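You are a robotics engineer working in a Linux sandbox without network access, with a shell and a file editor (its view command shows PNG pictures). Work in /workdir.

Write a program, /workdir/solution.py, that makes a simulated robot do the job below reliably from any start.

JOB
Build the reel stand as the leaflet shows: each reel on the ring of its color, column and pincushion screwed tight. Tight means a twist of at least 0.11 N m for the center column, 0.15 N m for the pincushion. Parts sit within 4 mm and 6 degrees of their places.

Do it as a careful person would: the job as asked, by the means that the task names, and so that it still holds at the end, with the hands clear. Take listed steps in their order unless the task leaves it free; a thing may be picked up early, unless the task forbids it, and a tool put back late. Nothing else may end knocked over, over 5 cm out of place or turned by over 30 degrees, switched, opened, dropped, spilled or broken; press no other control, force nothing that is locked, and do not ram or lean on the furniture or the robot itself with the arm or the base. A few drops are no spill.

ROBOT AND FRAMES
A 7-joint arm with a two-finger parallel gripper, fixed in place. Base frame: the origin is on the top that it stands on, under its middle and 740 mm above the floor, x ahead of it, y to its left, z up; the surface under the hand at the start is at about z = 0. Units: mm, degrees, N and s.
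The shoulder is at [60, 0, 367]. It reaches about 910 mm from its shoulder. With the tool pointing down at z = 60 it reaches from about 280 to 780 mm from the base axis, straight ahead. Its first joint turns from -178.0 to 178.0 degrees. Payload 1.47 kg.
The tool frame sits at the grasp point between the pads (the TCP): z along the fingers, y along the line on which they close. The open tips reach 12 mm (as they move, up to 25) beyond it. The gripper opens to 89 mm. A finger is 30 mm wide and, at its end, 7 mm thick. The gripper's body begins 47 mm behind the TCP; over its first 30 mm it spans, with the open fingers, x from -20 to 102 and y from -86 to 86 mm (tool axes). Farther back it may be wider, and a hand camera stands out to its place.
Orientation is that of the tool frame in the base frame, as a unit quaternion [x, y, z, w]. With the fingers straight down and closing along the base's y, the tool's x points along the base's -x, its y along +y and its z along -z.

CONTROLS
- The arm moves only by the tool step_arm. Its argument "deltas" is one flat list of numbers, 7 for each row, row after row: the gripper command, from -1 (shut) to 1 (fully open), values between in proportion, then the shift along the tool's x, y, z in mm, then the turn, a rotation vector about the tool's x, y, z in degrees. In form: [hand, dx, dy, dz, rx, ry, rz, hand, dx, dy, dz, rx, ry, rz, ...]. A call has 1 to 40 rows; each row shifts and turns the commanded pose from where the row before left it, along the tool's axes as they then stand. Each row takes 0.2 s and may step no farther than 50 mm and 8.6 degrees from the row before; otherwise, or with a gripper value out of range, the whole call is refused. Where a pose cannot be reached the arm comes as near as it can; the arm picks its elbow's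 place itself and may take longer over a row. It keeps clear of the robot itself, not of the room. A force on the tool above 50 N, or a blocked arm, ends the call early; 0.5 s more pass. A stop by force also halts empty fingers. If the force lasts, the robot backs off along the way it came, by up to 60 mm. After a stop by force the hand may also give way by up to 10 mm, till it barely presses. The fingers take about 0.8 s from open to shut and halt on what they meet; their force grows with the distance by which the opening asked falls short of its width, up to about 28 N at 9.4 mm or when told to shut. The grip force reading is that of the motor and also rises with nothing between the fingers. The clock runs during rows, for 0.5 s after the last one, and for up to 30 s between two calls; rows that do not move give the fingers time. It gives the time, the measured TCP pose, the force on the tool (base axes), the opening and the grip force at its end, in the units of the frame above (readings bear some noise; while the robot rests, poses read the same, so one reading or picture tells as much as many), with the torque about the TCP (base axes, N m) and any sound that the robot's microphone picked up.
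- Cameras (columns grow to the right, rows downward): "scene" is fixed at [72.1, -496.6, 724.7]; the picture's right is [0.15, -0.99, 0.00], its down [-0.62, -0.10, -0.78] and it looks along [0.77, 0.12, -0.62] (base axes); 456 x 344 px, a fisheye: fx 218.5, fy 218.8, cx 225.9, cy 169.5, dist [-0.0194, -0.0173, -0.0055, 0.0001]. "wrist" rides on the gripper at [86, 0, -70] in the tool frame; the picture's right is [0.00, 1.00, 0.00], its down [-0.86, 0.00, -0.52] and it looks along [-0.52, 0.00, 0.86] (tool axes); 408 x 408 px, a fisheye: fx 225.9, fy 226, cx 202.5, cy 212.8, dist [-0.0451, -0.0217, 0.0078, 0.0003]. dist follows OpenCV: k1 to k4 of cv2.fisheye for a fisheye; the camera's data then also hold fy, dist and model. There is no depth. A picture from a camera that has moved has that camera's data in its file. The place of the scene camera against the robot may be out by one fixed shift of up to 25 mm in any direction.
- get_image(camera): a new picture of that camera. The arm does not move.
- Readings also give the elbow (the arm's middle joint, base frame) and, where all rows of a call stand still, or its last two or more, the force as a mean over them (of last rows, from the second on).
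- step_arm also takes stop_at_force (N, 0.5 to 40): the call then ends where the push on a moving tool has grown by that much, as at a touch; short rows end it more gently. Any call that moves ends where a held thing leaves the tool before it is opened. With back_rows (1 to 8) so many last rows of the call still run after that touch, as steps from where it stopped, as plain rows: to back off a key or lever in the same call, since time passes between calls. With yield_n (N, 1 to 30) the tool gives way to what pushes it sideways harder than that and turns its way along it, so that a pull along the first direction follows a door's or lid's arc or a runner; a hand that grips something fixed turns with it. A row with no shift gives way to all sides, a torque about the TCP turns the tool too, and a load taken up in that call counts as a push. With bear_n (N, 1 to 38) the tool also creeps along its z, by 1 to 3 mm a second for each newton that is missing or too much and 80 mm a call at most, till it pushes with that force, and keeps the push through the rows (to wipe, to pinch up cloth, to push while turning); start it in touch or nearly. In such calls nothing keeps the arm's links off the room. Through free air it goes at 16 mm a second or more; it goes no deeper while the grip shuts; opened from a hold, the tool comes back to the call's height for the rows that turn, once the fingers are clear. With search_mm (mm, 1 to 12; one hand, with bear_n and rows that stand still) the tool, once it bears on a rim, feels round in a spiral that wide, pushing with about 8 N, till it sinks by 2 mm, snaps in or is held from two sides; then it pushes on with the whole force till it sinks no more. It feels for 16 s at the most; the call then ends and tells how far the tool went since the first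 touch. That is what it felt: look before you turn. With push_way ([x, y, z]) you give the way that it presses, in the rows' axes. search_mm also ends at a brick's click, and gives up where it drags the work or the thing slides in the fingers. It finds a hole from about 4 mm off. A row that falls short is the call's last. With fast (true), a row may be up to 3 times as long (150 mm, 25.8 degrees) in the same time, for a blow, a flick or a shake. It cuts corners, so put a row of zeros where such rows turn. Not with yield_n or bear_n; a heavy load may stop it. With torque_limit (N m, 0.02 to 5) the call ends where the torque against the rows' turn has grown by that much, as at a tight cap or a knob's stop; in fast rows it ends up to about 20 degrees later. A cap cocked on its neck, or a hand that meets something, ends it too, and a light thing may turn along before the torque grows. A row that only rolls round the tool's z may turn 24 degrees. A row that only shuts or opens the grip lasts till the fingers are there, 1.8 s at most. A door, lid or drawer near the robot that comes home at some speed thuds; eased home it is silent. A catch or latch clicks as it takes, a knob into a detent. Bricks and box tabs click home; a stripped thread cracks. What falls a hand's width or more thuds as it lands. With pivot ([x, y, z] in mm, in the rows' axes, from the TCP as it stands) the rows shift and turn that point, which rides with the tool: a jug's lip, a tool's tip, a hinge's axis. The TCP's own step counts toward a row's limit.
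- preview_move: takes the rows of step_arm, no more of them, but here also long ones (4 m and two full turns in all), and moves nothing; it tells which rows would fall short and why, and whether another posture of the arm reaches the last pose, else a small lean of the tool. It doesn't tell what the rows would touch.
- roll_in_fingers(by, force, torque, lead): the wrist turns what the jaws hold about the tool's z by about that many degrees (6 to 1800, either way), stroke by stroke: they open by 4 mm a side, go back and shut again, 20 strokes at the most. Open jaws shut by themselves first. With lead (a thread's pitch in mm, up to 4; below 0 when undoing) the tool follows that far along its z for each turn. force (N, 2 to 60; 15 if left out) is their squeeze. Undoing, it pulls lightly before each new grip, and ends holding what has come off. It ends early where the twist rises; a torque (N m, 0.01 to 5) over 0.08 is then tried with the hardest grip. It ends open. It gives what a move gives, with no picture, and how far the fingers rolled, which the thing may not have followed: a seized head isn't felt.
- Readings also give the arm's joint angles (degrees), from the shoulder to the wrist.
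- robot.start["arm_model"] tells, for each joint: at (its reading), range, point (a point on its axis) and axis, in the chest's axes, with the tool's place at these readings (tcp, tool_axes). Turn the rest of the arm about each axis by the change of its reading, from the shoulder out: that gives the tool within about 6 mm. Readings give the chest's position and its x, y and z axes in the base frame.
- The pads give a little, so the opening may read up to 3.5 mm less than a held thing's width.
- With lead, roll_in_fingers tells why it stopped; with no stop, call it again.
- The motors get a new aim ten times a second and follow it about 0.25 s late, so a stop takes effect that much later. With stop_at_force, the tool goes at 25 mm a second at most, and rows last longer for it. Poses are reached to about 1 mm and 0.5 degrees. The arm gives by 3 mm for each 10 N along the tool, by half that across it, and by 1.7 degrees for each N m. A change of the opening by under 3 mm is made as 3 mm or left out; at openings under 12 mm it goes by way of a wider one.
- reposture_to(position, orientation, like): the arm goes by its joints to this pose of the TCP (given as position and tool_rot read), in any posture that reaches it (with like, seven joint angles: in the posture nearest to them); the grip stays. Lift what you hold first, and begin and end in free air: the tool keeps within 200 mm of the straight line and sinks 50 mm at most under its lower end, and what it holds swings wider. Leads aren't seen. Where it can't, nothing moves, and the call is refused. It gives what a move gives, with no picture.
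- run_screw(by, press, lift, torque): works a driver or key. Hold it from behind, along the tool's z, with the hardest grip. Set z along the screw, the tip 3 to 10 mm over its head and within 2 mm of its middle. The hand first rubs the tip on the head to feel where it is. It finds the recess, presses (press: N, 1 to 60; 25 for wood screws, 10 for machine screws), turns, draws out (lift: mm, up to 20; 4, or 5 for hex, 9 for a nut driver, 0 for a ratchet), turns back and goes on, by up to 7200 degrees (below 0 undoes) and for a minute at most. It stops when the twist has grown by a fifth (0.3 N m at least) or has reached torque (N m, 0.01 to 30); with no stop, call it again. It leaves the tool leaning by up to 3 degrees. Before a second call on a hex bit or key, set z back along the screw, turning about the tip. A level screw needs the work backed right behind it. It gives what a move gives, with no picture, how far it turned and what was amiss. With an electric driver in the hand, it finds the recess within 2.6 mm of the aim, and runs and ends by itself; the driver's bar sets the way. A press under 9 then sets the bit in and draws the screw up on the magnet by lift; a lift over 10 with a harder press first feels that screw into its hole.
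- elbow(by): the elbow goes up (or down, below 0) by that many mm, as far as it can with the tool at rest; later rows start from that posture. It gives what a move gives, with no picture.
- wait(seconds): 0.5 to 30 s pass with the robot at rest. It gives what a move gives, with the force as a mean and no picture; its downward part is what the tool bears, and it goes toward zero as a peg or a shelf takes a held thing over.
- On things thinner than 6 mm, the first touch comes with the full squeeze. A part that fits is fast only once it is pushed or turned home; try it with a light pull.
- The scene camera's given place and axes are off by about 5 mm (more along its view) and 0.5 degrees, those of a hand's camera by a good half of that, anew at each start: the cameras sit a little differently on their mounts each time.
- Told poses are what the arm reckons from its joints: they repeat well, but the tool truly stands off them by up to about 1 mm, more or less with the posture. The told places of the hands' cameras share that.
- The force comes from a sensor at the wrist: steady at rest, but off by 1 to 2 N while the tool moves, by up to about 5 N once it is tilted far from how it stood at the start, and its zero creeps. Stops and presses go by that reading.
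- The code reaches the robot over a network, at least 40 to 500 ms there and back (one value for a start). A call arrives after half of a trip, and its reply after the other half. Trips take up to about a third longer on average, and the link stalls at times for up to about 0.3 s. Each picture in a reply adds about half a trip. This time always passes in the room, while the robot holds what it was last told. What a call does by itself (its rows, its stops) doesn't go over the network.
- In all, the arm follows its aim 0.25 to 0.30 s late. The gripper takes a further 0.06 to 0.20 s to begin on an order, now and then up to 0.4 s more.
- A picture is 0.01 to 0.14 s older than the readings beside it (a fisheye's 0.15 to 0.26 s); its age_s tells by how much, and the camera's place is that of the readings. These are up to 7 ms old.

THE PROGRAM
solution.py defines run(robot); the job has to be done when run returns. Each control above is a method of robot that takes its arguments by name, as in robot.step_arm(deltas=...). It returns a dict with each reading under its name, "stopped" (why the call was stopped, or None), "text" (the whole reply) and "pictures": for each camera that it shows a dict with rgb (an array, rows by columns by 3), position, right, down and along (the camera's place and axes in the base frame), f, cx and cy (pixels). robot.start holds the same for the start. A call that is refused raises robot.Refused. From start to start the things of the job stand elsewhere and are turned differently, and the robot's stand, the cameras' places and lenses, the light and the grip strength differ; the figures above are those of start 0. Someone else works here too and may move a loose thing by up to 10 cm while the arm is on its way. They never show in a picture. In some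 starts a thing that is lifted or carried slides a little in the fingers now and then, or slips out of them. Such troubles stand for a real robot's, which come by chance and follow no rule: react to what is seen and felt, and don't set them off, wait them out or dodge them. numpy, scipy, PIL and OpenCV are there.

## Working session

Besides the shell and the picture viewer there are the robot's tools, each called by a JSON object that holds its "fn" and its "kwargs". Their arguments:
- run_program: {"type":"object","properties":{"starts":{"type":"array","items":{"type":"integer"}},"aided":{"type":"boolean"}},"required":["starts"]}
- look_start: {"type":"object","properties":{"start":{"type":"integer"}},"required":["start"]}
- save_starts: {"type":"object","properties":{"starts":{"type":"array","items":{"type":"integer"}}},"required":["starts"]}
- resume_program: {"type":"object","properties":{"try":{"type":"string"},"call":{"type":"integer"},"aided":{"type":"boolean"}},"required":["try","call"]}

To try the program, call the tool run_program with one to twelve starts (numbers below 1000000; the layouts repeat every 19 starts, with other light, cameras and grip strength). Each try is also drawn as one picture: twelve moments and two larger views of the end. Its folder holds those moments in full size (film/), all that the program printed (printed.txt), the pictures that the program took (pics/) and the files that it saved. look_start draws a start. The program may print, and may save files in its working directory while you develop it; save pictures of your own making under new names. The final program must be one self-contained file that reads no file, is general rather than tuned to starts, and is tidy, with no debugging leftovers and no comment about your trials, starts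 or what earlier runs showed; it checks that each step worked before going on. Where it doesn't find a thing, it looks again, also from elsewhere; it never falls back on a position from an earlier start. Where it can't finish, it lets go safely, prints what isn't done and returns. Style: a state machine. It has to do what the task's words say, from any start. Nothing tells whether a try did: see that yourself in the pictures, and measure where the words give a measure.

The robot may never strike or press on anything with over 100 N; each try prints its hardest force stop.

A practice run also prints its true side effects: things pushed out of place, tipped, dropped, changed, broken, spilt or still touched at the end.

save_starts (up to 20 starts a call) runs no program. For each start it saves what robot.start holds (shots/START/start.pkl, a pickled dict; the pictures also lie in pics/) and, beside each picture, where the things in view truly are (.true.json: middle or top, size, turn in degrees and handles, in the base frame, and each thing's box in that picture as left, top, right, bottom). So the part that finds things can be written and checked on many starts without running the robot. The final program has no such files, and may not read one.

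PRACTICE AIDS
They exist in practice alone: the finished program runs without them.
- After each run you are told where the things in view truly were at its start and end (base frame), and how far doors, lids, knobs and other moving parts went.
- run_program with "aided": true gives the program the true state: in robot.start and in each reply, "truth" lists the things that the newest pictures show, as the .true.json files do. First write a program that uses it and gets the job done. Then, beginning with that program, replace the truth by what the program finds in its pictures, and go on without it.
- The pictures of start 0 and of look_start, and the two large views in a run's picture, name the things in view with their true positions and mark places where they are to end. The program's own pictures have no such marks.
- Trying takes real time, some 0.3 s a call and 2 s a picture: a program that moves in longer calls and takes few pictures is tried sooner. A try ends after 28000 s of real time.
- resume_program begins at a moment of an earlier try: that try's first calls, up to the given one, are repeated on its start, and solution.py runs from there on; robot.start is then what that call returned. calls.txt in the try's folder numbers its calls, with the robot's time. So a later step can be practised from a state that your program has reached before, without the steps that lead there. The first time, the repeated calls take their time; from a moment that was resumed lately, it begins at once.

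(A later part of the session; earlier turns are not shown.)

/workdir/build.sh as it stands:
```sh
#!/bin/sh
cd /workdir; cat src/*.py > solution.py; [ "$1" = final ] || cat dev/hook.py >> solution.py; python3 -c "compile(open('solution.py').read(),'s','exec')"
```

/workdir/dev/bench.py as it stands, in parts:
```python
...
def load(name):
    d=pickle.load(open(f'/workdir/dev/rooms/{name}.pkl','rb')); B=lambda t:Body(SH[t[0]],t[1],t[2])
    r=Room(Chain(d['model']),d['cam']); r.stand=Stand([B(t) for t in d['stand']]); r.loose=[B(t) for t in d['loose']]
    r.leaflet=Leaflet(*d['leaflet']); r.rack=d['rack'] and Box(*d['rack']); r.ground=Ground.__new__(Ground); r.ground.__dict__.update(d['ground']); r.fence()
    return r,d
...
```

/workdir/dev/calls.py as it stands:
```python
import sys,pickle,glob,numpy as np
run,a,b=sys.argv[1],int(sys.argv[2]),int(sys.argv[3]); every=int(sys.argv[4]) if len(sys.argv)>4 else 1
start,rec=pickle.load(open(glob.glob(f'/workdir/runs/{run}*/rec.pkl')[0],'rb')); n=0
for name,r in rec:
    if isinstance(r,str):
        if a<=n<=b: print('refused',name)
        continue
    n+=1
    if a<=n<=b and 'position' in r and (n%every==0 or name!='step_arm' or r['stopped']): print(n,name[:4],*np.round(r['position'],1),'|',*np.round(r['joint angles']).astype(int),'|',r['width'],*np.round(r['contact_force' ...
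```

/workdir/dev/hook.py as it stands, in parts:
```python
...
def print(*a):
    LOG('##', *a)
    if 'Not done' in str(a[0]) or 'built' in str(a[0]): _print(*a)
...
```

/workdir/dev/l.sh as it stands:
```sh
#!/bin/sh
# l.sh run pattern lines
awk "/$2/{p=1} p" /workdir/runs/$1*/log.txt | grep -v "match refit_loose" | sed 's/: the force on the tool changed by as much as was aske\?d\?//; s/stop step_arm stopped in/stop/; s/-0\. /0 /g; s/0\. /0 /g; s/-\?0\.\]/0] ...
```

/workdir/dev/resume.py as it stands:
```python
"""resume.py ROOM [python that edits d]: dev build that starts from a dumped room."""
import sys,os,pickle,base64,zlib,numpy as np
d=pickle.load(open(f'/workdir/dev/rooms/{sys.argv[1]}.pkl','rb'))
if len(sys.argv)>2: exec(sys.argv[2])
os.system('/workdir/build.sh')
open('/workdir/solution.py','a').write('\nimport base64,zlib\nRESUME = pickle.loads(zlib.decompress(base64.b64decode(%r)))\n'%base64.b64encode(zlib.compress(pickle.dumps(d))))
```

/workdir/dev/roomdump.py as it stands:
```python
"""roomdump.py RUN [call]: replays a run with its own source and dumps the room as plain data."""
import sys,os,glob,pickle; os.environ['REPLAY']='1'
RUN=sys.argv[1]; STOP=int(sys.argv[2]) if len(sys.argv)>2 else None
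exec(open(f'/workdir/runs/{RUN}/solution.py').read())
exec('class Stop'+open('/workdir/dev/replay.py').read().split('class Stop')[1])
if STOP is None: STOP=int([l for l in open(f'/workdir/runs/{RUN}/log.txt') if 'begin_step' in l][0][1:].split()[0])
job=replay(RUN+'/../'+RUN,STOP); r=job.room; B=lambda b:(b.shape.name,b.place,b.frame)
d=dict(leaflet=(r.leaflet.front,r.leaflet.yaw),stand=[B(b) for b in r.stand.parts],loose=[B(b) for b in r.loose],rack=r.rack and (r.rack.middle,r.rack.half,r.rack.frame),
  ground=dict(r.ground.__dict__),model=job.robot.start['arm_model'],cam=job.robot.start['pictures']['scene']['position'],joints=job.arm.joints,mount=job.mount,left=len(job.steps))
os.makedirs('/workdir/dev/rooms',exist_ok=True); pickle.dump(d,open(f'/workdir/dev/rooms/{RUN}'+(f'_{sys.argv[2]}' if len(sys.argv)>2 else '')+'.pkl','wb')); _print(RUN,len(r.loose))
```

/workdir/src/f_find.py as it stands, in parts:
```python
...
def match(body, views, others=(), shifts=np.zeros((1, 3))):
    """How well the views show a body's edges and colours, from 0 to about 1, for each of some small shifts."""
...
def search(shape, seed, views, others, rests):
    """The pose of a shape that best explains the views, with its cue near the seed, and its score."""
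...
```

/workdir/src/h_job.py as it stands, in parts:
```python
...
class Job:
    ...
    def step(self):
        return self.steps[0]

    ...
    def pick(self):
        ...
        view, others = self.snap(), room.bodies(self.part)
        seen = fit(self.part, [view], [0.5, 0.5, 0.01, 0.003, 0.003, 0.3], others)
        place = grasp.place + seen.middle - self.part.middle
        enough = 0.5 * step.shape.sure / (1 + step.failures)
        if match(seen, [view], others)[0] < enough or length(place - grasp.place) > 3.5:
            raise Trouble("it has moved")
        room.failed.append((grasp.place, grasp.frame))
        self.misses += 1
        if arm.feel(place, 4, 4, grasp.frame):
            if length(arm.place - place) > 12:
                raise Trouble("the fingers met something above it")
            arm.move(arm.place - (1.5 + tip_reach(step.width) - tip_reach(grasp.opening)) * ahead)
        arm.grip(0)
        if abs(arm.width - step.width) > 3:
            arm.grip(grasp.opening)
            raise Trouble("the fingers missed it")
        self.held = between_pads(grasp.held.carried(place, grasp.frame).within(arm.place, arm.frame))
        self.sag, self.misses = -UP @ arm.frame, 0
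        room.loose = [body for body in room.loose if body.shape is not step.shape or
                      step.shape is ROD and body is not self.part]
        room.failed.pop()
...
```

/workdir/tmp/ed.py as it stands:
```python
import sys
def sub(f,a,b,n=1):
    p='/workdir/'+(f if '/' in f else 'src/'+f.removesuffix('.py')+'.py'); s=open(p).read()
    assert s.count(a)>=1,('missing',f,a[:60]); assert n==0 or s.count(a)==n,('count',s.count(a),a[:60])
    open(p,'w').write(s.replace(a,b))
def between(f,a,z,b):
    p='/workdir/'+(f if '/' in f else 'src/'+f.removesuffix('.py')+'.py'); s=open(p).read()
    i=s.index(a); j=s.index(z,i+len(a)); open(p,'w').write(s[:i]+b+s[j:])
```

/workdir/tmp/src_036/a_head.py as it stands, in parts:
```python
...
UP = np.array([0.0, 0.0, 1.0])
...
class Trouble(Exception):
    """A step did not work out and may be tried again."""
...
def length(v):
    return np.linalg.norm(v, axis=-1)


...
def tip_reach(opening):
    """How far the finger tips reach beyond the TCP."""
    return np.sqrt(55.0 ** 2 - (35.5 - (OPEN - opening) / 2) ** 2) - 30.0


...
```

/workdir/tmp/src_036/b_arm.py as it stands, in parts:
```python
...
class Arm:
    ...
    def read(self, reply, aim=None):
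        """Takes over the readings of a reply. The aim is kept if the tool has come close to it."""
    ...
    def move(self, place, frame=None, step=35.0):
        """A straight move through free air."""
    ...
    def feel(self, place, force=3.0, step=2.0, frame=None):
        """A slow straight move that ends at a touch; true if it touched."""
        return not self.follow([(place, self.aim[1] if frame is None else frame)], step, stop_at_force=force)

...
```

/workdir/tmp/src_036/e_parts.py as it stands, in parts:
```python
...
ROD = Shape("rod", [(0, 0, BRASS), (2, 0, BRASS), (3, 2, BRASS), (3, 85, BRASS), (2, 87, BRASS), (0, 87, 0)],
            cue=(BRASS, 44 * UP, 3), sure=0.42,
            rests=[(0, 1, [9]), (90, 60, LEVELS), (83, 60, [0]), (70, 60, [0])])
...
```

{"fn": "resume_program", "kwargs": {"try": "036_start81", "call": 171, "aided": true}}

```text
start 81: the program ran to its end; ended at 523 s after 135 calls; force stops 0; side effects: none; picture: runs/040_start81/film.png
truly, at the start (base frame, mm): brass rod middle [559.0, 92.0, 52.0], turned 45.0 degrees; cotton reel middle [418.0, 141.0, 27.0], turned 162.0 degrees; brass rod middle [523.0, 56.0, 52.0], turned 45.0 degrees; cotton reel middle [625.0, 46.0, 19.0], turned -127.0 degrees; brass rod middle [488.0, 21.0, 52.0], turned 45.0 degrees; cotton reel middle [585.0, 188.0, 23.0], turned 85.0 degrees; top plate middle [138.0, -286.0, 26.0], turned -135.0 degrees; thimble middle [122.0, -200.0, 19.0], turned 45.0 degrees; center column middle [231.0, -381.0, 13.0], turned -70.0 degrees; pincushion middle [187.0, -173.0, 31.0], turned 45.0 degrees; stand leaflet middle [340.0, -437.0, 133.0], turned -135.0 degrees; top parts board middle [170.0, -255.0, 9.0], turned -135.0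 degrees; stand foot middle [325.0, -71.0, 21.0], turned -135.0 degrees
truly, at the end (base frame, mm): brass rod middle [559.0, 92.0, 52.0], turned 45.0 degrees; cotton reel middle [418.0, 141.0, 27.0], turned 162.0 degrees; brass rod middle [523.0, 56.0, 52.0], turned 45.0 degrees; cotton reel middle [625.0, 46.0, 19.0], turned -127.0 degrees; brass rod middle [488.0, 21.0, 52.0], turned 45.0 degrees; cotton reel middle [585.0, 188.0, 23.0], turned 85.0 degrees; top plate middle [138.0, -286.0, 26.0], turned -135.0 degrees; thimble middle [122.0, -200.0, 19.0], turned 45.0 degrees; center column middle [325.0, -71.0, 71.0], turned 149.0 degrees; pincushion middle [187.0, -173.0, 31.0], turned 45.0 degrees; stand foot middle [325.0, -71.0, 21.0], turned -135.0 degrees; reel board middle [495.0, 85.0, 16.0], turned -135.0 degrees; top parts board middle [170.0, -255.0, 9.0], turned -135.0 degrees; stand leaflet middle [340.0, -437.0, 133.0], turned -135.0 degrees; small neck band middle [671.0, 33.0, 2.0], its own corners [[590.0, 2.0, 1.0], [636.0, -46.0, 1.0], [639.0, -47.0, 2.0], [591.0, -1.0, 3.0]], 56% lying open
The reel stand is built.
```

```bash
cd /workdir && cut -c1-170 runs/040_start81/log.txt | tail -14; python3 dev/calls.py 040_start81 1 135 6 | cut -c1-100; python3 - <<'EOF'
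import pickle,numpy as np
s,rec=pickle.load(open('/workdir/runs/040_start81/rec.pkl','rb'))
print([round(r['wrist_torque'][2],2) for n,r in rec if not isinstance(r,str) and 'position' in r and r['width']<28][-45:])
EOF
```

```text
[0 0s] screw_by_strokes centre column
   stop step_arm stopped in row 12: the torque grew by the amount asked; the commanded  [326.2 -71.4  81.8] [ 0.2 -0.3 -1.1] [0.0, 0.07, -0.16] 25.60
[72 445s] tighten centre column
  letgo  [ -3.   4. -11. 168.   6.   9.  52.]
[112 490s] check centre column
  stand [-0.3  0.2] -0.40 m 1.06 True T[ 0.9 -0.1 -0.4] tilt 0/0
   match check centre column 0.83
## centre column: in place, 1.0 mm and 0.3 degrees off, tightened with 0.29 N m
[121 501s] begin_step 
[121 501s] review 
  stand [0.2 0. ] 0.10 m 0.99 True T[ 1.  -0.1 -0.4] tilt 0/0
[134 520s] park 
## The reel stand is built.
cpu 2
6 step 325.6 -71.0 82.3 | -17 4 2 168 1 9 42 | 25.6 -3 4 0 
12 step 325.7 -71.1 81.3 | -15 4 0 167 1 9 43 | 25.6 -2 3 0 
18 step 325.6 -71.1 81.6 | -13 4 -2 168 2 9 43 | 25.6 -1 0 0 
24 step 325.9 -71.0 81.2 | -12 4 -3 168 2 8 42 | 25.6 2 1 -3 
30 step 325.7 -71.0 81.6 | -10 4 -4 168 2 8 43 | 25.6 0 2 -4 
36 step 325.6 -71.0 81.8 | -9 4 -6 168 2 8 42 | 25.6 0 0 0 
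42 step 325.7 -71.1 81.9 | -8 4 -6 168 4 9 41 | 25.6 0 1 0 
48 step 325.8 -71.0 82.0 | -7 4 -8 168 2 8 42 | 25.6 0 0 -1 
54 step 325.7 -71.2 81.8 | -7 4 -7 168 4 9 41 | 25.6 0 1 -2 
60 step 325.6 -70.9 82.6 | -6 4 -8 168 4 9 41 | 25.6 -2 3 0 
66 step 325.7 -71.3 81.8 | -5 4 -9 168 4 9 41 | 25.6 0 1 0 
72 step 326.2 -71.4 81.8 | -6 4 -8 168 3 8 30 | 25.6 0 0 -1 in row 12: the torque grew by the amount
78 step 325.9 -71.0 82.0 | -6 4 -8 168 3 9 30 | 25.6 -1 -1 0 
84 step 325.9 -71.0 82.0 | -5 4 -9 168 3 9 34 | 25.6 -1 0 0 
90 step 325.9 -71.1 81.9 | -4 4 -10 168 4 9 39 | 25.6 0 0 0 
96 step 325.8 -71.0 81.9 | -4 4 -10 168 5 9 42 | 25.6 -1 -1 -1 
102 step 325.7 -70.8 81.9 | -4 4 -10 168 6 9 46 | 26.0 -1 0 0 
108 step 325.8 -71.0 81.9 | -3 4 -11 168 6 9 51 | 26.0 -1 0 0 
114 step 325.9 -71.2 155.0 | -6 -17 -11 168 -7 30 62 | 88.4 0 1 -1 
116 repo 327.0 -76.0 151.4 | -19 -13 0 164 13 34 50 | 88.4 0 1 0 
119 repo 330.6 -69.6 151.0 | -12 -11 0 161 -7 37 -26 | 88.4 0 0 -1 
120 step 330.9 -69.6 151.2 | -12 -11 0 161 -7 37 -26 | 88.4 1 0 0 
122 repo 346.5 -63.0 167.2 | -11 -11 1 158 -6 40 -26 | 88.4 0 0 0 
125 repo 337.8 -91.0 167.5 | -21 -12 0 159 8 40 33 | 88.4 0 1 0 
126 step 337.7 -90.9 167.4 | -21 -12 0 159 8 40 33 | 88.4 0 1 0 
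128 repo 308.5 -85.8 168.3 | -22 -26 0 173 14 30 106 | 88.4 0 1 -1 
131 repo 314.0 -66.6 167.2 | -16 -25 2 172 1 31 5 | 88.4 0 1 -1 
132 repo 321.4 -48.8 166.9 | -10 -24 4 171 -12 31 -96 | 88.4 0 1 0 
[0.01, 0.01, -0.03, -0.02, 0.02, 0.01, 0.02, 0.02, -0.01, -0.01, -0.16, -0.05, -0.01, 0.14, 0.14, 0.15, 0.15, 0.18, 0.16, 0.16, 0.19, 0.19, 0.18, 0.17, 0.19, 0.19, 0.19, 0.15, 0.17, 0.24, 0.29, 0.27, 0.27, 0.28, 0.25, 0.29, 0.27, 0.21, 0.2, 0.23, 0.19, 0.14, 0.16, 0.15, 0.15]
```

```bash
cd /workdir && dev/l.sh 036_start79 "begin_step rod for the blue" 100 | grep -v "^ stand\|^ rods" | head -84
```

```text
[335 541s] begin_step rod for the blue reel
[335 541s] locate rod for the blue reel
 find rod [(0.69, [615, 187, 50], 0)]
[345 555s] pick rod for the blue reel
 part [615. 186.6 50.3] T[ 0 -0.4 -1.7] tilt 0/0
 match pick rod 0.65
 held [ 0.1 0 28.1] 0.10 w 5.60 purpose 0 [ 16. 39. 3. 99. -2. 42. -96.]
[357 575s] insert rod for the blue reel
 stop reposture_to the held thing left the tool; the commanded pose is now the measured o [384. 46.7 206.6] [0.9 0.7 0.3] [-0.11, 0.12, 0.0] 0.00
 heard: thud
## rod for the blue reel: the arm was stopped (the held thing left the tool; the commanded pose is now the measured one)
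[361 582s] recover rod for the blue reel
[362 583s] locate rod for the blue reel
[362 583s] seek rod for the blue reel
 find rod [(0.64, [380, 61, 29], 89), (0.45, [318, -103, 7], 83), (0.2, [399, 69, 53], 4)]
[373 595s] locate rod for the blue reel
 find rod [(0.82, [380, 61, 29], 90), (0.18, [418, 73, 54], 2), (0.14, [360, -58, 52], 6)]
[382 612s] pick rod for the blue reel
 part [379.5 61. 28.7] T[-1.5 0 -0.3] tilt 90/90
 match pick rod 0.80
 stop row 12 [406.2 70.5 51.1] [0.7 0.2 0.7] [-0.07, 0.09, 0.0] 21.30
 held [-27.8 0 23.6] 89.60 w 5.60 purpose 2 [ 5. 12. 5. 153. -5. 16. -5.]
[395 633s] set_down rod for the blue reel
 inhand [ 0 0 0] [0 0 0] m 0.54 T[-0.4 -0.3 -0.1] tilt 90/90
 inhand [0 0 0] [0 0 0] m 0.45 T[-0.3 -0.5 -0.3] tilt 90/90
 stop row 19 [525.4 38.6 26.3] [1. 0.1 0.6] [-0.02, 0.12, 0.0] 5.60
 letgo [562.6 -22.3 2.8] [ 3. 35. 1. 127. -3. 18. -114.]
[411 659s] locate rod for the blue reel
 find rod [(0.84, [539, 16, 3], 91), (0.13, [409, 19, 49], 5), (0.07, [531, 48, 52], 4)]
[423 674s] pick rod for the blue reel
 part [539.2 15.7 2.7] T[-0.8 -0.3 -0.3] tilt 91/90
 match pick rod 0.85
 stop row 12 [520.3 46.4 28.4] [0.9 0 0.7] [0.02, 0.14, -0.03] 21.30
 stop row 3: the held thing left the tool; the commanded pose is [520.8 47.2 51.6] [1.4 0.5 0.7] [-0.07, 0.19, -0.05] 0.00
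## rod for the blue reel: the arm was stopped (stopped in row 3: the held thing left the tool; the commanded pose is now the measured one)
[436 696s] recover rod for the blue reel
 letgo [ 26. 31. -18. 133. -21. 13. 90]
[440 701s] locate rod for the blue reel
[440 701s] seek rod for the blue reel
 find rod [(0.82, [537, 14, 2], 90), (0.58, [226, 81, 17], 69), (0.42, [271, 66, 29], 90)]
[452 715s] locate rod for the blue reel
 find rod [(0.83, [537, 14, 2], 90), (0.1, [539, 26, 51], 8), (0.1, [515, 127, 55], 6)]
[461 729s] pick rod for the blue reel
 part [536.7 14.1 2.5] T[-0.3 0.1 -0.5] tilt 90/90
 match pick rod 0.84
 stop row 12 [536.4 15.1 25.1] [1. 0.1 0.7] [-0.03, 0.15, 0.0] 20.60
## rod for the blue reel: the fingers missed it
[475 753s] recover rod for the blue reel
 letgo [ 2. 36. 0 125. 0 19. 59.]
[479 758s] locate rod for the blue reel
 find rod [(0.86, [478, -32, 3], 90), (0.13, [533, -36, 52], 1), (0.1, [464, 6, 53], 2)]
[491 772s] locate rod for the blue reel
 find rod [(0.81, [478, -32, 3], 90), (0.15, [444, 4, 53], 2), (0.06, [451, 6, 47], 3)]
[502 785s] pick rod for the blue reel
 part [477.5 -32.2 3. ] T[-0.5 -0.2 0 ] tilt 90/90
 match pick rod 0.85
 held [-0.6 0 22.4] 89.90 w 5.60 purpose 2 [ -8. 24. 3. 138. -3. 17. -125.]
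[515 810s] set_down rod for the blue reel
 inhand [ 0 0 0] [0 0 0] m 0.71 T[-0.6 -0.6 0.1] tilt 90/90
 inhand [0 0 0] [0 0 0] m 0.72 T[ 0.1 -0.7 0.3] tilt 90/90
 stop row 19 [541. 15.4 25.6] [0.9 0 0.7] [0.0, 0.13, 0.0] 5.60
 letgo [584. 16.8 3.4] [ 2. 37. 0 124. 1. 19. 0]
[529 830s] locate rod for the blue reel
 find rod [(0.85, [539, 15, 2], 90), (0.21, [579, 15, 52], 3), (0.2, [567, 15, 52], 2)]
[542 847s] pick rod for the blue reel
 part [539.5 15.1 2.4] T[-0.5 -0.9 -0.6] tilt 90/90
 match pick rod 0.88
 held [29. 0 34.9] 75.10 w 5.60 purpose 0 [ 3. 26. -1. 145. -1. -6. 2.]
[554 869s] insert rod for the blue reel
 stop row 9: the held thing left the tool; the commanded pose is [321.3 50.3 147.5] [ 1.2 -1.1 -0.9] [-0.1, 0.07, -0.17] 0.00
## rod for the blue reel: something is in the hand's way
[559 877s] recover rod for the blue reel
 letgo [ 50 32. -4. 131. -37. 87. -12.]
[563 882s] check rod for the blue reel
 match check rod -0.03
## rod for the blue reel: not at its place
 find rod [(0.48, [282, -28, 19], 72), (0.1, [344, 121, 53], 2), (0.07, [338, 59, 52], 2)]
[576 896s] begin_step rod for the blue reel
[576 896s] locate rod for the blue reel
 find rod [(0.61, [298, 0, 29], 90), (0.12, [283, -50, 55], 4), (0.07, [292, -14, 51], 2)]
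[588 911s] pick rod for the blue reel
 part [298.3 0.3 28.5] T[-0.7 -0.7 -0.5] tilt 90/90
 match pick rod 0.67
 held [-8. 0 43.8] 44.90 w 5.60 purpose 0 [-45. 10 5. 162. 62. 47. 11.]
```

```bash
cd /workdir && python3 - <<'EOF'
import glob,re
for f in sorted(glob.glob('runs/0*/log.txt')):
    if f<'runs/021': continue
    S=re.split(r'\n(?=\[\d+ \d+s\] )',open(f).read())
    for i,s in enumerate(S):
        if re.match(r'\[\d+ \d+s\] pick rod',s):
            t=re.search(r'part \[(.*?)\].*tilt (\d+)',s)
            if t and int(t[2])>30:
                h=re.search(r'held \[(.*?)\] (\S+) w (\S+) purpose (\d)',s)
                nx=S[i+1] if i+1<len(S) else ''
                out=re.findall(r'## (?:rod[^:]*): (.{25})',s+nx)
                print(f[5:16],'z',t[1].split()[2],'stop' if 'force on the tool changed' in s else '    ',h and (h[1].split()[::2],h[2],h[4]),out, 'LEFT' if 'left the tool' in s+nx else '')
EOF
```

```text
026_start10 z 2.7      (['11.5', '37.2'], '59.70', '0') [] 
026_start17 z 2.8 stop None ['the fingers missed it[385'] 
026_start17 z 2.9 stop None ['the fingers missed it[416'] 
026_start17 z 3. stop None ['the fingers missed it[447'] 
026_start17 z 3.1 stop None ['the fingers missed it[478'] 
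026_start17 z 2.7 stop None ['the fingers missed it[509'] 
026_start17 z 2.9 stop None ['the fingers missed it[540'] 
026_start17 z 3.1 stop None ['the fingers missed it[571'] 
032_start66 z 17.8 stop (['-0.7', '10.'], '60.20', '2') [] 
032_start66 z 2.7      (['-8.8', '27.6'], '45.00', '0') [] 
036_start79 z 28.7 stop (['-27.8', '23.6'], '89.60', '2') [] 
036_start79 z 2.7 stop None ['the arm was stopped (stop'] LEFT
036_start79 z 2.5 stop None ['the fingers missed it[475'] 
036_start79 z 3.      (['-0.6', '22.4'], '89.90', '2') [] 
036_start79 z 2.4      (['29.', '34.9'], '75.10', '0') ["something is in the hand'"] LEFT
036_start79 z 28.5      (['-8.', '43.8'], '44.90', '0') [] 
```

```bash
cd /workdir/tmp && cat > e1.py <<'EOF'
from ed import *
sub('h_job','''        if arm.feel(place, 4, 4, grasp.frame):
            if length(arm.place - place) > 12:
                raise Trouble("the fingers met something above it")
            arm.move(arm.place - (1.5 + tip_reach(step.width) - tip_reach(grasp.opening)) * ahead)
''','''        low = step.shape is ROD and self.part.tilt > 60     # so low that the tips have to go right down beside it
        if arm.feel(place - 2 * low * UP, 4, 4, grasp.frame):
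            if length(arm.place - place) > 12:
                raise Trouble("the fingers met something above it")
            if not low:
                arm.move(arm.place - (1.5 + tip_reach(step.width) - tip_reach(grasp.opening)) * ahead)
''')
EOF
python3 e1.py; cd ..; export OMP_NUM_THREADS=1;  python3 dev/roomdump.py 036_start79 411 && python3 dev/resume.py 036_start79_411 "d.update(left=7, only=1)"
```

```text
stopped at 411 step_arm
036_start79 6
```

{"fn": "resume_program", "kwargs": {"try": "036_start79", "call": 411, "aided": true}}

```text
start 79: the program ran to its end; ended at 941 s after 198 calls; force stops 0; side effects: none; picture: runs/041_start79/film.png
truly, at the start (base frame, mm): brass rod middle [615.0, 187.0, 52.0], turned 41.0 degrees; cotton reel middle [460.0, 271.0, 23.0], turned 23.0 degrees; brass rod middle [578.0, 154.0, 52.0], turned 41.0 degrees; cotton reel middle [508.0, 155.0, 31.0], turned -27.0 degrees; brass rod middle [540.0, 121.0, 52.0], turned 41.0 degrees; cotton reel middle [506.0, 337.0, 23.0], turned 56.0 degrees; top plate middle [173.0, -180.0, 26.0], turned -135.0 degrees; thimble middle [158.0, -94.0, 19.0], turned 45.0 degrees; center column middle [321.0, -119.0, 21.0], turned 174.0 degrees; pincushion middle [223.0, -67.0, 31.0], turned 45.0 degrees; stand leaflet middle [432.0, -287.0, 133.0], turned -140.0 degrees; stand foot middle [361.0, 35.0, 21.0], turned -135.0 degrees; top parts board middle [205.0, -149.0, 9.0], turned -135.0 degrees
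truly, at the end (base frame, mm): brass rod middle [320.0, 25.0, 54.0], turned 111.0 degrees; cotton reel middle [460.0, 271.0, 23.0], turned 23.0 degrees; brass rod middle [371.0, 72.0, 54.0], turned 46.0 degrees; cotton reel middle [508.0, 155.0, 31.0], turned -27.0 degrees; brass rod middle [389.0, 6.0, 54.0], turned -44.0 degrees; cotton reel middle [506.0, 337.0, 23.0], turned 56.0 degrees; top plate middle [173.0, -180.0, 26.0], turned -135.0 degrees; thimble middle [158.0, -94.0, 19.0], turned 45.0 degrees; center column middle [360.0, 35.0, 71.0], turned -46.0 degrees; pincushion middle [223.0, -67.0, 31.0], turned 45.0 degrees; stand foot middle [360.0, 35.0, 21.0], turned -135.0 degrees; reel board middle [551.0, 184.0, 16.0], turned -139.0 degrees; top parts board middle [205.0, -149.0, 9.0], turned -135.0 degrees; small neck band middle [705.0, 139.0, 2.0], its own corners [[625.0, 108.0, 1.0], [671.0, 61.0, 1.0], [673.0, 60.0, 2.0], [626.0, 106.0, 3.0]], 56% lying open; stand leaflet middle [432.0, -287.0, 133.0], turned -140.0 degrees
The reel stand is built.
```

```bash
cd /workdir && dev/l.sh 041_start79 "begin_step" 100 | grep -v "^ stand\|^ rods" | head -50
```

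```text
[0 0s] begin_step rod for the blue reel
[0 0s] locate rod for the blue reel
 find rod [(0.83, [539, 15, 3], 90), (0.12, [410, 19, 48], 5), (0.07, [531, 49, 51], 4)]
[12 674s] pick rod for the blue reel
 part [539.2 15.5 2.7] T[-0.8 -0.5 -0.3] tilt 90/90
 match pick rod 0.86
 stop row 12 [539.5 16.2 25. ] [0.6 0.3 0.9] [-0.05, 0.13, -0.01] 21.30
 held [ 0.9 0 22.2] 89.80 w 5.60 purpose 2 [ 2. 31. 0 125. 0 24. 60]
[24 696s] set_down rod for the blue reel
 inhand [ 0 0 0] [0 0 0] m 0.70 T[-0.5 -0.5 0 ] tilt 90/90
 stop reposture_to the held thing left the tool; the commanded pose is now the measured o [539.6 14.2 140.7] [0.7 0.2 0.5] [-0.03, 0.1, -0.01] 0.00
 heard: thud
## rod for the blue reel: the arm was stopped (the held thing left the tool; the commanded pose is now the measured one)
[29 703s] recover rod for the blue reel
 letgo [ 4. 20 -2. 126. 2. 35. 59.]
[33 708s] locate rod for the blue reel
[33 708s] seek rod for the blue reel
 find rod [(0.82, [539, 17, 2], 90), (0.32, [271, -68, 20], 67), (0.07, [487, 163, 53], 5)]
[44 721s] locate rod for the blue reel
 find rod [(0.85, [539, 17, 2], 90), (0.09, [514, 125, 52], 4), (0.04, [522, 14, 52], 1)]
[53 736s] pick rod for the blue reel
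 part [539.2 16.9 2.5] T[-0.8 -0.1 -0.5] tilt 90/90
 match pick rod 0.89
 stop row 12 [524.3 18.9 29.4] [ 0.5 -0.5 1.5] [0.05, 0.16, 0.03] 21.30
## rod for the blue reel: the fingers missed it
[67 761s] recover rod for the blue reel
 letgo [ 8. 41. -3. 145. 6. -36. 4.]
[71 765s] locate rod for the blue reel
 find rod [(0.8, [481, -32, 2], 90), (0.31, [516, -35, 53], 2), (0.17, [486, -33, 53], 4)]
[83 780s] locate rod for the blue reel
 find rod [(0.84, [481, -32, 2], 90), (0.14, [522, -45, 53], 4), (0.05, [485, -41, 51], 2)]
[94 794s] pick rod for the blue reel
 part [480.6 -31.8 2.4] T[-0.4 -0.8 -0.6] tilt 90/90
 match pick rod 0.86
 stop row 12 [479.5 -31.4 25.2] [0.6 0.1 1.2] [-0.01, 0.13, 0.01] 20.60
 held [ 1.2 0 22.8] 89.90 w 5.60 purpose 2 [ -4. 25. 0 138. 0 17. -1.]
[106 817s] set_down rod for the blue reel
 inhand [0 0 0] [0 0 0] m 0.73 T[-0.8 -0.5 -0.2] tilt 90/90
 inhand [0 0 0] [0 0 0] m 0.74 T[-0.9 -0.6 -0.8] tilt 90/90
 stop row 19 [618.9 14.7 25.1] [0.6 0 0.9] [-0.01, 0.08, 0.0] 5.60
 letgo [663.5 16. 2.9] [ 0 46. 2. 104. -2. 30 1.]
[120 836s] locate rod for the blue reel
 find rod [(0.87, [620, 15, 3], 90), (0.19, [661, 15, 52], 1), (0.15, [631, 14, 53], 6)]
[133 853s] pick rod for the blue reel
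 part [619.6 14.8 2.6] T[-1.4 -0.2 -0.4] tilt 90/90
 match pick rod 0.88
 stop row 12 [603.5 14. 29.5] [ 0.5 -0.2 1.2] [-0.03, 0.14, -0.01] 21.30
 held [ 0.6 0 31.4] 60.00 w 5.60 purpose 0 [ 2. 38. 0 133. -1. -21. 1.]
[145 876s] insert rod for the blue reel
 stop row 22 [307.7 48.3 86.8] [ 1.1 -0.3 0.2] [-0.04, 0.07, -0.11] 5.60
```

```bash
cd /workdir && ./build.sh && rm -rf tmp/src_042 && cp -r src tmp/src_042 && awk 'length>120{print FILENAME":"FNR": "$0}' src/*.py
```

```text
(no output)
```

{"fn": "run_program", "kwargs": {"starts": [87,88,90,93,94,95,96,97,100,91], "aided": true}}

```text
start 87: the program ran to its end; ended at 1870 s after 1043 calls; force stops 0; side effects: none; picture: runs/042_start87/film.png
truly, at the start (base frame, mm): brass rod middle [594.0, 198.0, 52.0], turned 45.0 degrees; cotton reel middle [511.0, 185.0, 31.0], turned 62.0 degrees; brass rod middle [559.0, 162.0, 52.0], turned 45.0 degrees; cotton reel middle [681.0, 168.0, 19.0], turned -108.0 degrees; brass rod middle [523.0, 127.0, 52.0], turned 45.0 degrees; cotton reel middle [469.0, 266.0, 26.0], turned 178.0 degrees; top plate middle [180.0, -173.0, 26.0], turned -127.0 degrees; thimble middle [153.0, -89.0, 19.0], turned 53.0 degrees; center column middle [215.0, -265.0, 21.0], turned 172.0 degrees; pincushion middle [214.0, -54.0, 31.0], turned 53.0 degrees; reel board middle [530.0, 191.0, 16.0], turned -135.0 degrees; stand foot middle [361.0, 35.0, 21.0], turned -135.0 degrees; small neck band middle [706.0, 139.0, 2.0], its own corners [[625.0, 108.0, 1.0], [671.0, 60.0, 1.0], [674.0, 59.0, 2.0], [626.0, 106.0, 3.0]], 55% lying open
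truly, at the end (base frame, mm): cotton reel middle [370.0, 76.0, 49.0], turned -165.0 degrees; cotton reel middle [321.0, 24.0, 49.0], turned 83.0 degrees; top plate middle [361.0, 35.0, 95.0], turned -135.0 degrees; thimble middle [315.0, 81.0, 37.0], turned 167.0 degrees; pincushion middle [361.0, 36.0, 127.0], turned 76.0 degrees; stand foot middle [361.0, 36.0, 21.0], turned -135.0 degrees; reel board middle [531.0, 191.0, 16.0], turned -135.0 degrees; top parts board middle [207.0, -137.0, 9.0], turned -127.0 degrees; stand leaflet middle [364.0, -331.0, 133.0], turned -137.0 degrees; small neck band middle [709.0, 142.0, 2.0], its own corners [[627.0, 117.0, 1.0], [669.0, 66.0, 1.0], [672.0, 65.0, 2.0], [628.0, 114.0, 3.0]], 57% lying open
Traceback (most recent call last):
  File "solution.py", line 1891, in run
    try: state = state()
                 ~~~~~^^
  File "solution.py", line 1912, in pick
    r = Job.pick(self); LOG('  held', self.held.middle, round(angle(self.held.axis, -UP), 1), 'w', self.arm.width, 'purpose', self.purpose, self.arm.joints.round()); return r
                                      ^^^^^^^^^^^^^^^^
AttributeError: 'NoneType' object has no attribute 'middle'

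The reel stand is built.

start 88: the program ran to its end; ended at 354 s after 318 calls; force stops 0; side effects: none; picture: runs/042_start88/film.png
truly, at the start (base frame, mm): brass rod middle [560.0, -330.0, 52.0], turned 0.0 degrees; cotton reel middle [511.0, -172.0, 23.0], turned 178.0 degrees; brass rod middle [510.0, -330.0, 52.0], turned 0.0 degrees; cotton reel middle [436.0, -186.0, 17.0], turned -171.0 degrees; brass rod middle [460.0, -330.0, 52.0], turned 0.0 degrees; cotton reel middle [504.0, -276.0, 31.0], turned -132.0 degrees; top plate middle [-1.0, -308.0, 26.0], turned 179.0 degrees; thimble middle [50.0, -237.0, 19.0], turned -1.0 degrees; center column middle [249.0, -407.0, 13.0], turned -89.0 degrees; pincushion middle [115.0, -265.0, 31.0], turned -1.0 degrees; reel board middle [510.0, -290.0, 16.0], turned -180.0 degrees; stand foot middle [280.0, -280.0, 21.0], turned 180.0 degrees; small neck band middle [597.0, -450.0, 2.0], its own corners [[518.0, -415.0, 1.0], [517.0, -481.0, 1.0], [518.0, -484.0, 2.0], [518.0, -418.0, 3.0]], 56% lying open; grey cardigan middle [809.0, -245.0, 28.0], its own corners (two of the hem, then the upper outer ends) [[883.0, -253.0, 3.0], [730.0, -315.0, 3.0], [754.0, -244.0, 5.0], [811.0, -188.0, 2.0]], the middle of its top edge [836.0, -303.0, 2.0], 16% lying open
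truly, at the end (base frame, mm): brass rod middle [560.0, -330.0, 52.0], turned 0.0 degrees; cotton reel middle [511.0, -172.0, 23.0], turned 178.0 degrees; brass rod middle [510.0, -330.0, 52.0], turned 0.0 degrees; cotton reel middle [436.0, -186.0, 17.0], turned -171.0 degrees; brass rod middle [460.0, -330.0, 52.0], turned 0.0 degrees; cotton reel middle [504.0, -276.0, 31.0], turned -132.0 degrees; top plate middle [-1.0, -308.0, 26.0], turned 179.0 degrees; thimble middle [50.0, -237.0, 19.0], turned -1.0 degrees; center column middle [249.0, -407.0, 13.0], turned -89.0 degrees; pincushion middle [115.0, -265.0, 31.0], turned -1.0 degrees; orange shorts middle [-245.0, -225.0, 42.0], its own corners (two of the hem, then the upper outer ends) [[-217.0, -177.0, 1.0], [-301.0, -211.0, 1.0], [-269.0, -263.0, 4.0], [-220.0, -262.0, 1.0]], the middle of its top edge [-225.0, -299.0, 2.0], 19% lying open; top parts board middle [44.0, -308.0, 9.0], turned 179.0 degrees; stand leaflet middle [23.0, -549.0, 133.0], turned -176.0 degrees
Not done: centre column, rod for the green reel, rod for the red reel, rod for the blue reel, green reel, red reel, blue reel, thimble, top plate, pincushion.

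start 90: the program ran to its end; ended at 1853 s after 1226 calls; force stops 0; side effects: none; picture: runs/042_start90/film.png
truly, at the start (base frame, mm): brass rod middle [280.0, 510.0, 52.0], turned 90.0 degrees; cotton reel middle [174.0, 466.0, 31.0], turned -152.0 degrees; brass rod middle [280.0, 460.0, 52.0], turned 90.0 degrees; cotton reel middle [241.0, 390.0, 31.0], turned -136.0 degrees; brass rod middle [280.0, 410.0, 52.0], turned 90.0 degrees; cotton reel middle [215.0, 584.0, 17.0], turned -173.0 degrees; top plate middle [250.0, -55.0, 26.0], turned -90.0 degrees; thimble middle [178.0, -5.0, 19.0], turned 90.0 degrees; center column middle [373.0, -11.0, 13.0], turned 144.0 degrees; pincushion middle [357.0, 86.0, 28.0], turned 11.0 degrees; stand foot middle [230.0, 230.0, 21.0], turned -90.0 degrees; reel board middle [240.0, 460.0, 16.0], turned -90.0 degrees; small neck band middle [400.0, 548.0, 2.0], its own corners [[365.0, 468.0, 1.0], [431.0, 468.0, 1.0], [434.0, 469.0, 2.0], [367.0, 468.0, 3.0]], 56% lying open; top parts board middle [250.0, -10.0, 9.0], turned -90.0 degrees
truly, at the end (base frame, mm): cotton reel middle [208.0, 265.0, 49.0], turned -32.0 degrees; cotton reel middle [271.0, 231.0, 49.0], turned -136.0 degrees; brass rod middle [271.0, 231.0, 54.0], turned 59.0 degrees; cotton reel middle [210.0, 193.0, 49.0], turned -114.0 degrees; top plate middle [229.0, 230.0, 95.0], turned 30.0 degrees; thimble middle [165.0, 230.0, 37.0], turned 81.0 degrees; center column middle [230.0, 230.0, 71.0], turned -149.0 degrees; pincushion middle [230.0, 230.0, 127.0], turned -78.0 degrees; stand foot middle [230.0, 230.0, 21.0], turned -90.0 degrees; top parts board middle [250.0, -10.0, 9.0], turned -90.0 degrees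; stand leaflet middle [505.0, -8.0, 133.0], turned -94.0 degrees; reel board middle [240.0, 460.0, 16.0], turned -90.0 degrees
The reel stand is built.

start 93: the program ran to its end; ended at 1315 s after 825 calls; force stops 0; side effects: none; picture: runs/042_start93/film.png
truly, at the start (base frame, mm): brass rod middle [637.0, 141.0, 52.0], turned 36.0 degrees; cotton reel middle [541.0, 191.0, 31.0], turned 71.0 degrees; brass rod middle [597.0, 111.0, 52.0], turned 36.0 degrees; cotton reel middle [691.0, 173.0, 27.0], turned 65.0 degrees; brass rod middle [557.0, 82.0, 52.0], turned 36.0 degrees; cotton reel middle [530.0, 266.0, 23.0], turned 151.0 degrees; top plate middle [196.0, -206.0, 26.0], turned -145.0 degrees; thimble middle [196.0, -119.0, 19.0], turned 35.0 degrees; center column middle [294.0, -239.0, 21.0], turned 30.0 degrees; pincushion middle [264.0, -103.0, 31.0], turned 35.0 degrees; stand foot middle [396.0, 0.0, 21.0], turned -135.0 degrees; reel board middle [573.0, 143.0, 16.0], turned -144.0 degrees; small neck band middle [741.0, 104.0, 2.0], its own corners [[660.0, 73.0, 1.0], [706.0, 25.0, 1.0], [709.0, 24.0, 2.0], [661.0, 70.0, 3.0]], 56% lying open; top parts board middle [233.0, -180.0, 9.0], turned -145.0 degrees; stand leaflet middle [397.0, -378.0, 133.0], turned -132.0 degrees
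truly, at the end (base frame, mm): cotton reel middle [406.0, 39.0, 49.0], turned -145.0 degrees; cotton reel middle [355.0, -12.0, 49.0], turned 74.0 degrees; top plate middle [395.0, -1.0, 95.0], turned -137.0 degrees; thimble middle [350.0, 46.0, 37.0], turned 173.0 degrees; pincushion middle [396.0, -1.0, 127.0], turned -38.0 degrees; stand foot middle [396.0, -1.0, 21.0], turned -135.0 degrees; reel board middle [573.0, 143.0, 16.0], turned -144.0 degrees; top parts board middle [233.0, -180.0, 9.0], turned -145.0 degrees; stand leaflet middle [397.0, -378.0, 133.0], turned -132.0 degrees; small neck band middle [741.0, 104.0, 2.0], its own corners [[660.0, 73.0, 1.0], [706.0, 25.0, 1.0], [709.0, 24.0, 2.0], [661.0, 70.0, 3.0]], 56% lying open
The reel stand is built.

start 94: the program ran to its end; ended at 1260 s after 773 calls; force stops 0; side effects: none; picture: runs/042_start94/film.png
truly, at the start (base frame, mm): brass rod middle [678.0, -332.0, 52.0], turned 6.0 degrees; cotton reel middle [621.0, -226.0, 31.0], turned -75.0 degrees; brass rod middle [629.0, -337.0, 52.0], turned 6.0 degrees; cotton reel middle [511.0, -336.0, 23.0], turned -88.0 degrees; brass rod middle [579.0, -342.0, 52.0], turned 6.0 degrees; cotton reel middle [708.0, -278.0, 31.0], turned -140.0 degrees; top plate middle [94.0, -315.0, 26.0], turned -176.0 degrees; thimble middle [139.0, -240.0, 19.0], turned 4.0 degrees; center column middle [183.0, -367.0, 21.0], turned 4.0 degrees; pincushion middle [206.0, -263.0, 31.0], turned 4.0 degrees; top parts board middle [139.0, -312.0, 9.0], turned -176.0 degrees; stand foot middle [380.0, -280.0, 21.0], turned 180.0 degrees; stand leaflet middle [113.0, -554.0, 133.0], turned -177.0 degrees; orange shorts middle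 [-145.0, -225.0, 42.0], its own corners (two of the hem, then the upper outer ends) [[-117.0, -177.0, 1.0], [-201.0, -211.0, 1.0], [-169.0, -263.0, 4.0], [-120.0, -262.0, 1.0]], the middle of its top edge [-125.0, -299.0, 2.0], 19% lying open
truly, at the end (base frame, mm): cotton reel middle [415.0, -258.0, 49.0], turned 50.0 degrees; brass rod middle [415.0, -258.0, 54.0], turned 165.0 degrees; cotton reel middle [381.0, -320.0, 49.0], turned 164.0 degrees; cotton reel middle [343.0, -260.0, 49.0], turned -59.0 degrees; top plate middle [379.0, -279.0, 95.0], turned 179.0 degrees; thimble middle [380.0, -213.0, 37.0], turned 63.0 degrees; center column middle [380.0, -280.0, 71.0], turned -142.0 degrees; pincushion middle [380.0, -280.0, 127.0], turned -28.0 degrees; stand foot middle [380.0, -280.0, 21.0], turned 180.0 degrees; reel board middle [624.0, -297.0, 16.0], turned -174.0 degrees; top parts board middle [139.0, -312.0, 9.0], turned -176.0 degrees; small neck band middle [697.0, -450.0, 2.0], its own corners [[618.0, -415.0, 1.0], [617.0, -481.0, 1.0], [618.0, -484.0, 2.0], [618.0, -418.0, 3.0]], 56% lying open
The reel stand is built.

start 95: the program ran to its end; ended at 1378 s after 746 calls; force stops 0; side effects: none; picture: runs/042_start95/film.png
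truly, at the start (base frame, mm): brass rod middle [332.0, -134.0, 52.0], turned 91.0 degrees; cotton reel middle [260.0, -130.0, 31.0], turned 16.0 degrees; brass rod middle [333.0, -184.0, 52.0], turned 91.0 degrees; cotton reel middle [267.0, -272.0, 31.0], turned -14.0 degrees; brass rod middle [334.0, -234.0, 52.0], turned 91.0 degrees; cotton reel middle [166.0, -140.0, 23.0], turned 74.0 degrees; top plate middle [287.0, -709.0, 26.0], turned -95.0 degrees; thimble middle [220.0, -653.0, 19.0], turned 85.0 degrees; center column middle [405.0, -541.0, 13.0], turned 12.0 degrees; pincushion middle [253.0, -590.0, 31.0], turned 85.0 degrees; small neck band middle [450.0, -103.0, 2.0], its own corners [[415.0, -182.0, 1.0], [481.0, -183.0, 1.0], [484.0, -182.0, 2.0], [418.0, -182.0, 3.0]], 56% lying open; reel board middle [293.0, -185.0, 16.0], turned -89.0 degrees; stand foot middle [280.0, -420.0, 21.0], turned -90.0 degrees
truly, at the end (base frame, mm): cotton reel middle [259.0, -384.0, 49.0], turned -55.0 degrees; brass rod middle [259.0, -384.0, 54.0], turned 1.0 degrees; cotton reel middle [321.0, -419.0, 49.0], turned 116.0 degrees; cotton reel middle [261.0, -455.0, 49.0], turned -7.0 degrees; top plate middle [281.0, -419.0, 95.0], turned -91.0 degrees; thimble middle [215.0, -419.0, 37.0], turned -25.0 degrees; center column middle [280.0, -420.0, 71.0], turned -78.0 degrees; pincushion middle [280.0, -420.0, 127.0], turned 94.0 degrees; stand foot middle [280.0, -420.0, 21.0], turned -90.0 degrees; reel board middle [293.0, -185.0, 16.0], turned -89.0 degrees; stand leaflet middle [522.0, -605.0, 133.0], turned -92.0 degrees; small neck band middle [450.0, -103.0, 2.0], its own corners [[415.0, -182.0, 1.0], [481.0, -183.0, 1.0], [484.0, -182.0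, 2.0], [418.0, -182.0, 3.0]], 56% lying open; top parts board middle [291.0, -664.0, 9.0], turned -95.0 degrees
The reel stand is built.

start 96: the program ran to its end; ended at 1354 s after 795 calls; force stops 0; side effects: none; picture: runs/042_start96/film.png
truly, at the start (base frame, mm): brass rod middle [700.0, 233.0, 52.0], turned 45.0 degrees; cotton reel middle [641.0, 364.0, 23.0], turned 175.0 degrees; brass rod middle [665.0, 198.0, 52.0], turned 45.0 degrees; cotton reel middle [755.0, 211.0, 23.0], turned -109.0 degrees; brass rod middle [629.0, 162.0, 52.0], turned 45.0 degrees; cotton reel middle [708.0, 319.0, 27.0], turned 179.0 degrees; top plate middle [280.0, -124.0, 26.0], turned -126.0 degrees; thimble middle [251.0, -41.0, 19.0], turned 54.0 degrees; center column middle [363.0, -216.0, 13.0], turned 138.0 degrees; pincushion middle [311.0, -4.0, 31.0], turned 54.0 degrees; reel board middle [636.0, 226.0, 16.0], turned -135.0 degrees; stand foot middle [467.0, 71.0, 21.0], turned -135.0 degrees
truly, at the end (base frame, mm): brass rod middle [426.0, 58.0, 54.0], turned 90.0 degrees; cotton reel middle [475.0, 109.0, 49.0], turned 119.0 degrees; cotton reel middle [426.0, 58.0, 49.0], turned 145.0 degrees; top plate middle [467.0, 70.0, 95.0], turned -136.0 degrees; thimble middle [419.0, 115.0, 37.0], turned -169.0 degrees; center column middle [466.0, 70.0, 71.0], turned -98.0 degrees; pincushion middle [466.0, 70.0, 127.0], turned -25.0 degrees; stand foot middle [466.0, 70.0, 21.0], turned -135.0 degrees; reel board middle [636.0, 226.0, 16.0], turned -135.0 degrees; top parts board middle [307.0, -87.0, 9.0], turned -126.0 degrees
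The reel stand is built.

start 97: the program ran to its end; ended at 1687 s after 988 calls; force stops 0; side effects: none; picture: runs/042_start97/film.png
truly, at the start (base frame, mm): brass rod middle [523.0, 127.0, 52.0], turned 45.0 degrees; cotton reel middle [513.0, 246.0, 23.0], turned 37.0 degrees; brass rod middle [488.0, 92.0, 52.0], turned 45.0 degrees; cotton reel middle [318.0, 102.0, 23.0], turned 134.0 degrees; brass rod middle [453.0, 56.0, 52.0], turned 45.0 degrees; cotton reel middle [572.0, 203.0, 23.0], turned 173.0 degrees; top plate middle [105.0, -245.0, 26.0], turned -132.0 degrees; thimble middle [86.0, -159.0, 19.0], turned 48.0 degrees; center column middle [241.0, -294.0, 13.0], turned 126.0 degrees; pincushion middle [150.0, -129.0, 31.0], turned 48.0 degrees; stand foot middle [290.0, -35.0, 21.0], turned -135.0 degrees; stand leaflet middle [307.0, -398.0, 133.0], turned -131.0 degrees; reel board middle [460.0, 120.0, 16.0], turned -135.0 degrees; small neck band middle [635.0, 69.0, 2.0], its own corners [[554.0, 37.0, 1.0], [600.0, -10.0, 1.0], [603.0, -11.0, 2.0], [555.0, 35.0, 3.0]], 56% lying open
truly, at the end (base frame, mm): cotton reel middle [300.0, 5.0, 49.0], turned 103.0 degrees; brass rod middle [300.0, 4.0, 54.0], turned 97.0 degrees; cotton reel middle [319.0, -65.0, 49.0], turned 8.0 degrees; cotton reel middle [250.0, -46.0, 49.0], turned 141.0 degrees; top plate middle [290.0, -36.0, 95.0], turned -136.0 degrees; thimble middle [244.0, 12.0, 37.0], turned -82.0 degrees; pincushion middle [289.0, -35.0, 127.0], turned -87.0 degrees; stand foot middle [289.0, -35.0, 21.0], turned -136.0 degrees; reel board middle [460.0, 120.0, 16.0], turned -135.0 degrees; top parts board middle [136.0, -211.0, 9.0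], turned -132.0 degrees; small neck band middle [635.0, 69.0, 2.0], its own corners [[554.0, 37.0, 1.0], [600.0, -10.0, 1.0], [603.0, -11.0, 2.0], [555.0, 35.0, 3.0]], 56% lying open
The reel stand is built.

start 100: the program ran to its end; ended at 1546 s after 1042 calls; force stops 0; side effects: none; picture: runs/042_start100/film.png
truly, at the start (base frame, mm): brass rod middle [559.0, 92.0, 52.0], turned 45.0 degrees; cotton reel middle [418.0, 141.0, 27.0], turned 162.0 degrees; brass rod middle [523.0, 56.0, 52.0], turned 45.0 degrees; cotton reel middle [625.0, 46.0, 19.0], turned -127.0 degrees; brass rod middle [488.0, 21.0, 52.0], turned 45.0 degrees; cotton reel middle [585.0, 188.0, 23.0], turned 85.0 degrees; top plate middle [138.0, -286.0, 26.0], turned -135.0 degrees; thimble middle [122.0, -200.0, 19.0], turned 45.0 degrees; center column middle [231.0, -381.0, 13.0], turned -70.0 degrees; pincushion middle [187.0, -173.0, 31.0], turned 45.0 degrees; stand foot middle [325.0, -71.0, 21.0], turned -135.0 degrees; reel board middle [495.0, 85.0, 16.0], turned -135.0 degrees; stand leaflet middle [340.0, -437.0, 133.0], turned -135.0 degrees; small neck band middle [671.0, 33.0, 2.0], its own corners [[590.0, 2.0, 1.0], [636.0, -46.0, 1.0], [639.0, -47.0, 2.0], [591.0, -1.0, 3.0]], 56% lying open
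truly, at the end (base frame, mm): cotton reel middle [336.0, -30.0, 49.0], turned -83.0 degrees; cotton reel middle [356.0, -100.0, 49.0], turned -85.0 degrees; brass rod middle [355.0, -100.0, 54.0], turned 80.0 degrees; top plate middle [325.0, -71.0, 95.0], turned -13.0 degrees; center column middle [325.0, -71.0, 71.0], turned 59.0 degrees; pincushion middle [325.0, -71.0, 127.0], turned -27.0 degrees; stand foot middle [325.0, -71.0, 21.0], turned -135.0 degrees; reel board middle [495.0, 85.0, 16.0], turned -135.0 degrees; top parts board middle [170.0, -255.0, 9.0], turned -135.0 degrees; small neck band middle [671.0, 33.0, 2.0], its own corners [[590.0, 1.0, 1.0], [636.0, -46.0, 1.0], [639.0, -47.0, 2.0], [591.0, -1.0, 3.0]], 55% lying open; stand leaflet middle [340.0, -437.0, 133.0], turned -135.0 degrees
The reel stand is built.

start 91: the program ran to its end; ended at 2023 s after 1014 calls; force stops 0; side effects: none; picture: runs/042_start91/film.png
truly, at the start (base frame, mm): brass rod middle [330.0, 560.0, 52.0], turned 90.0 degrees; cotton reel middle [182.0, 650.0, 23.0], turned 127.0 degrees; brass rod middle [330.0, 510.0, 52.0], turned 90.0 degrees; cotton reel middle [345.0, 380.0, 17.0], turned 18.0 degrees; brass rod middle [330.0, 460.0, 52.0], turned 90.0 degrees; cotton reel middle [196.0, 491.0, 27.0], turned 125.0 degrees; top plate middle [288.0, -4.0, 26.0], turned -93.0 degrees; thimble middle [219.0, 50.0, 19.0], turned 87.0 degrees; center column middle [307.0, 180.0, 15.0], turned -68.0 degrees; pincushion middle [250.0, 113.0, 31.0], turned 87.0 degrees; stand leaflet middle [539.0, 42.0, 133.0], turned -83.0 degrees; top parts board middle [291.0, 41.0, 9.0], turned -93.0 degrees; stand foot middle [280.0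, 280.0, 21.0], turned -90.0 degrees; orange shorts middle [225.0, -245.0, 42.0], its own corners (two of the hem, then the upper outer ends) [[177.0, -217.0, 1.0], [211.0, -301.0, 1.0], [263.0, -269.0, 4.0], [262.0, -219.0, 1.0]], the middle of its top edge [299.0, -225.0, 2.0], 19% lying open
truly, at the end (base frame, mm): brass rod middle [260.0, 243.0, 54.0], turned 21.0 degrees; cotton reel middle [258.0, 314.0, 49.0], turned 65.0 degrees; cotton reel middle [260.0, 243.0, 49.0], turned 46.0 degrees; top plate middle [280.0, 279.0, 95.0], turned 31.0 degrees; thimble middle [214.0, 278.0, 37.0], turned -154.0 degrees; pincushion middle [280.0, 279.0, 127.0], turned 26.0 degrees; stand foot middle [280.0, 279.0, 21.0], turned -90.0 degrees; top parts board middle [291.0, 41.0, 9.0], turned -93.0 degrees; reel board middle [290.0, 510.0, 16.0], turned -90.0 degrees; stand leaflet middle [539.0, 42.0, 133.0], turned -83.0 degrees
The reel stand is built.
```

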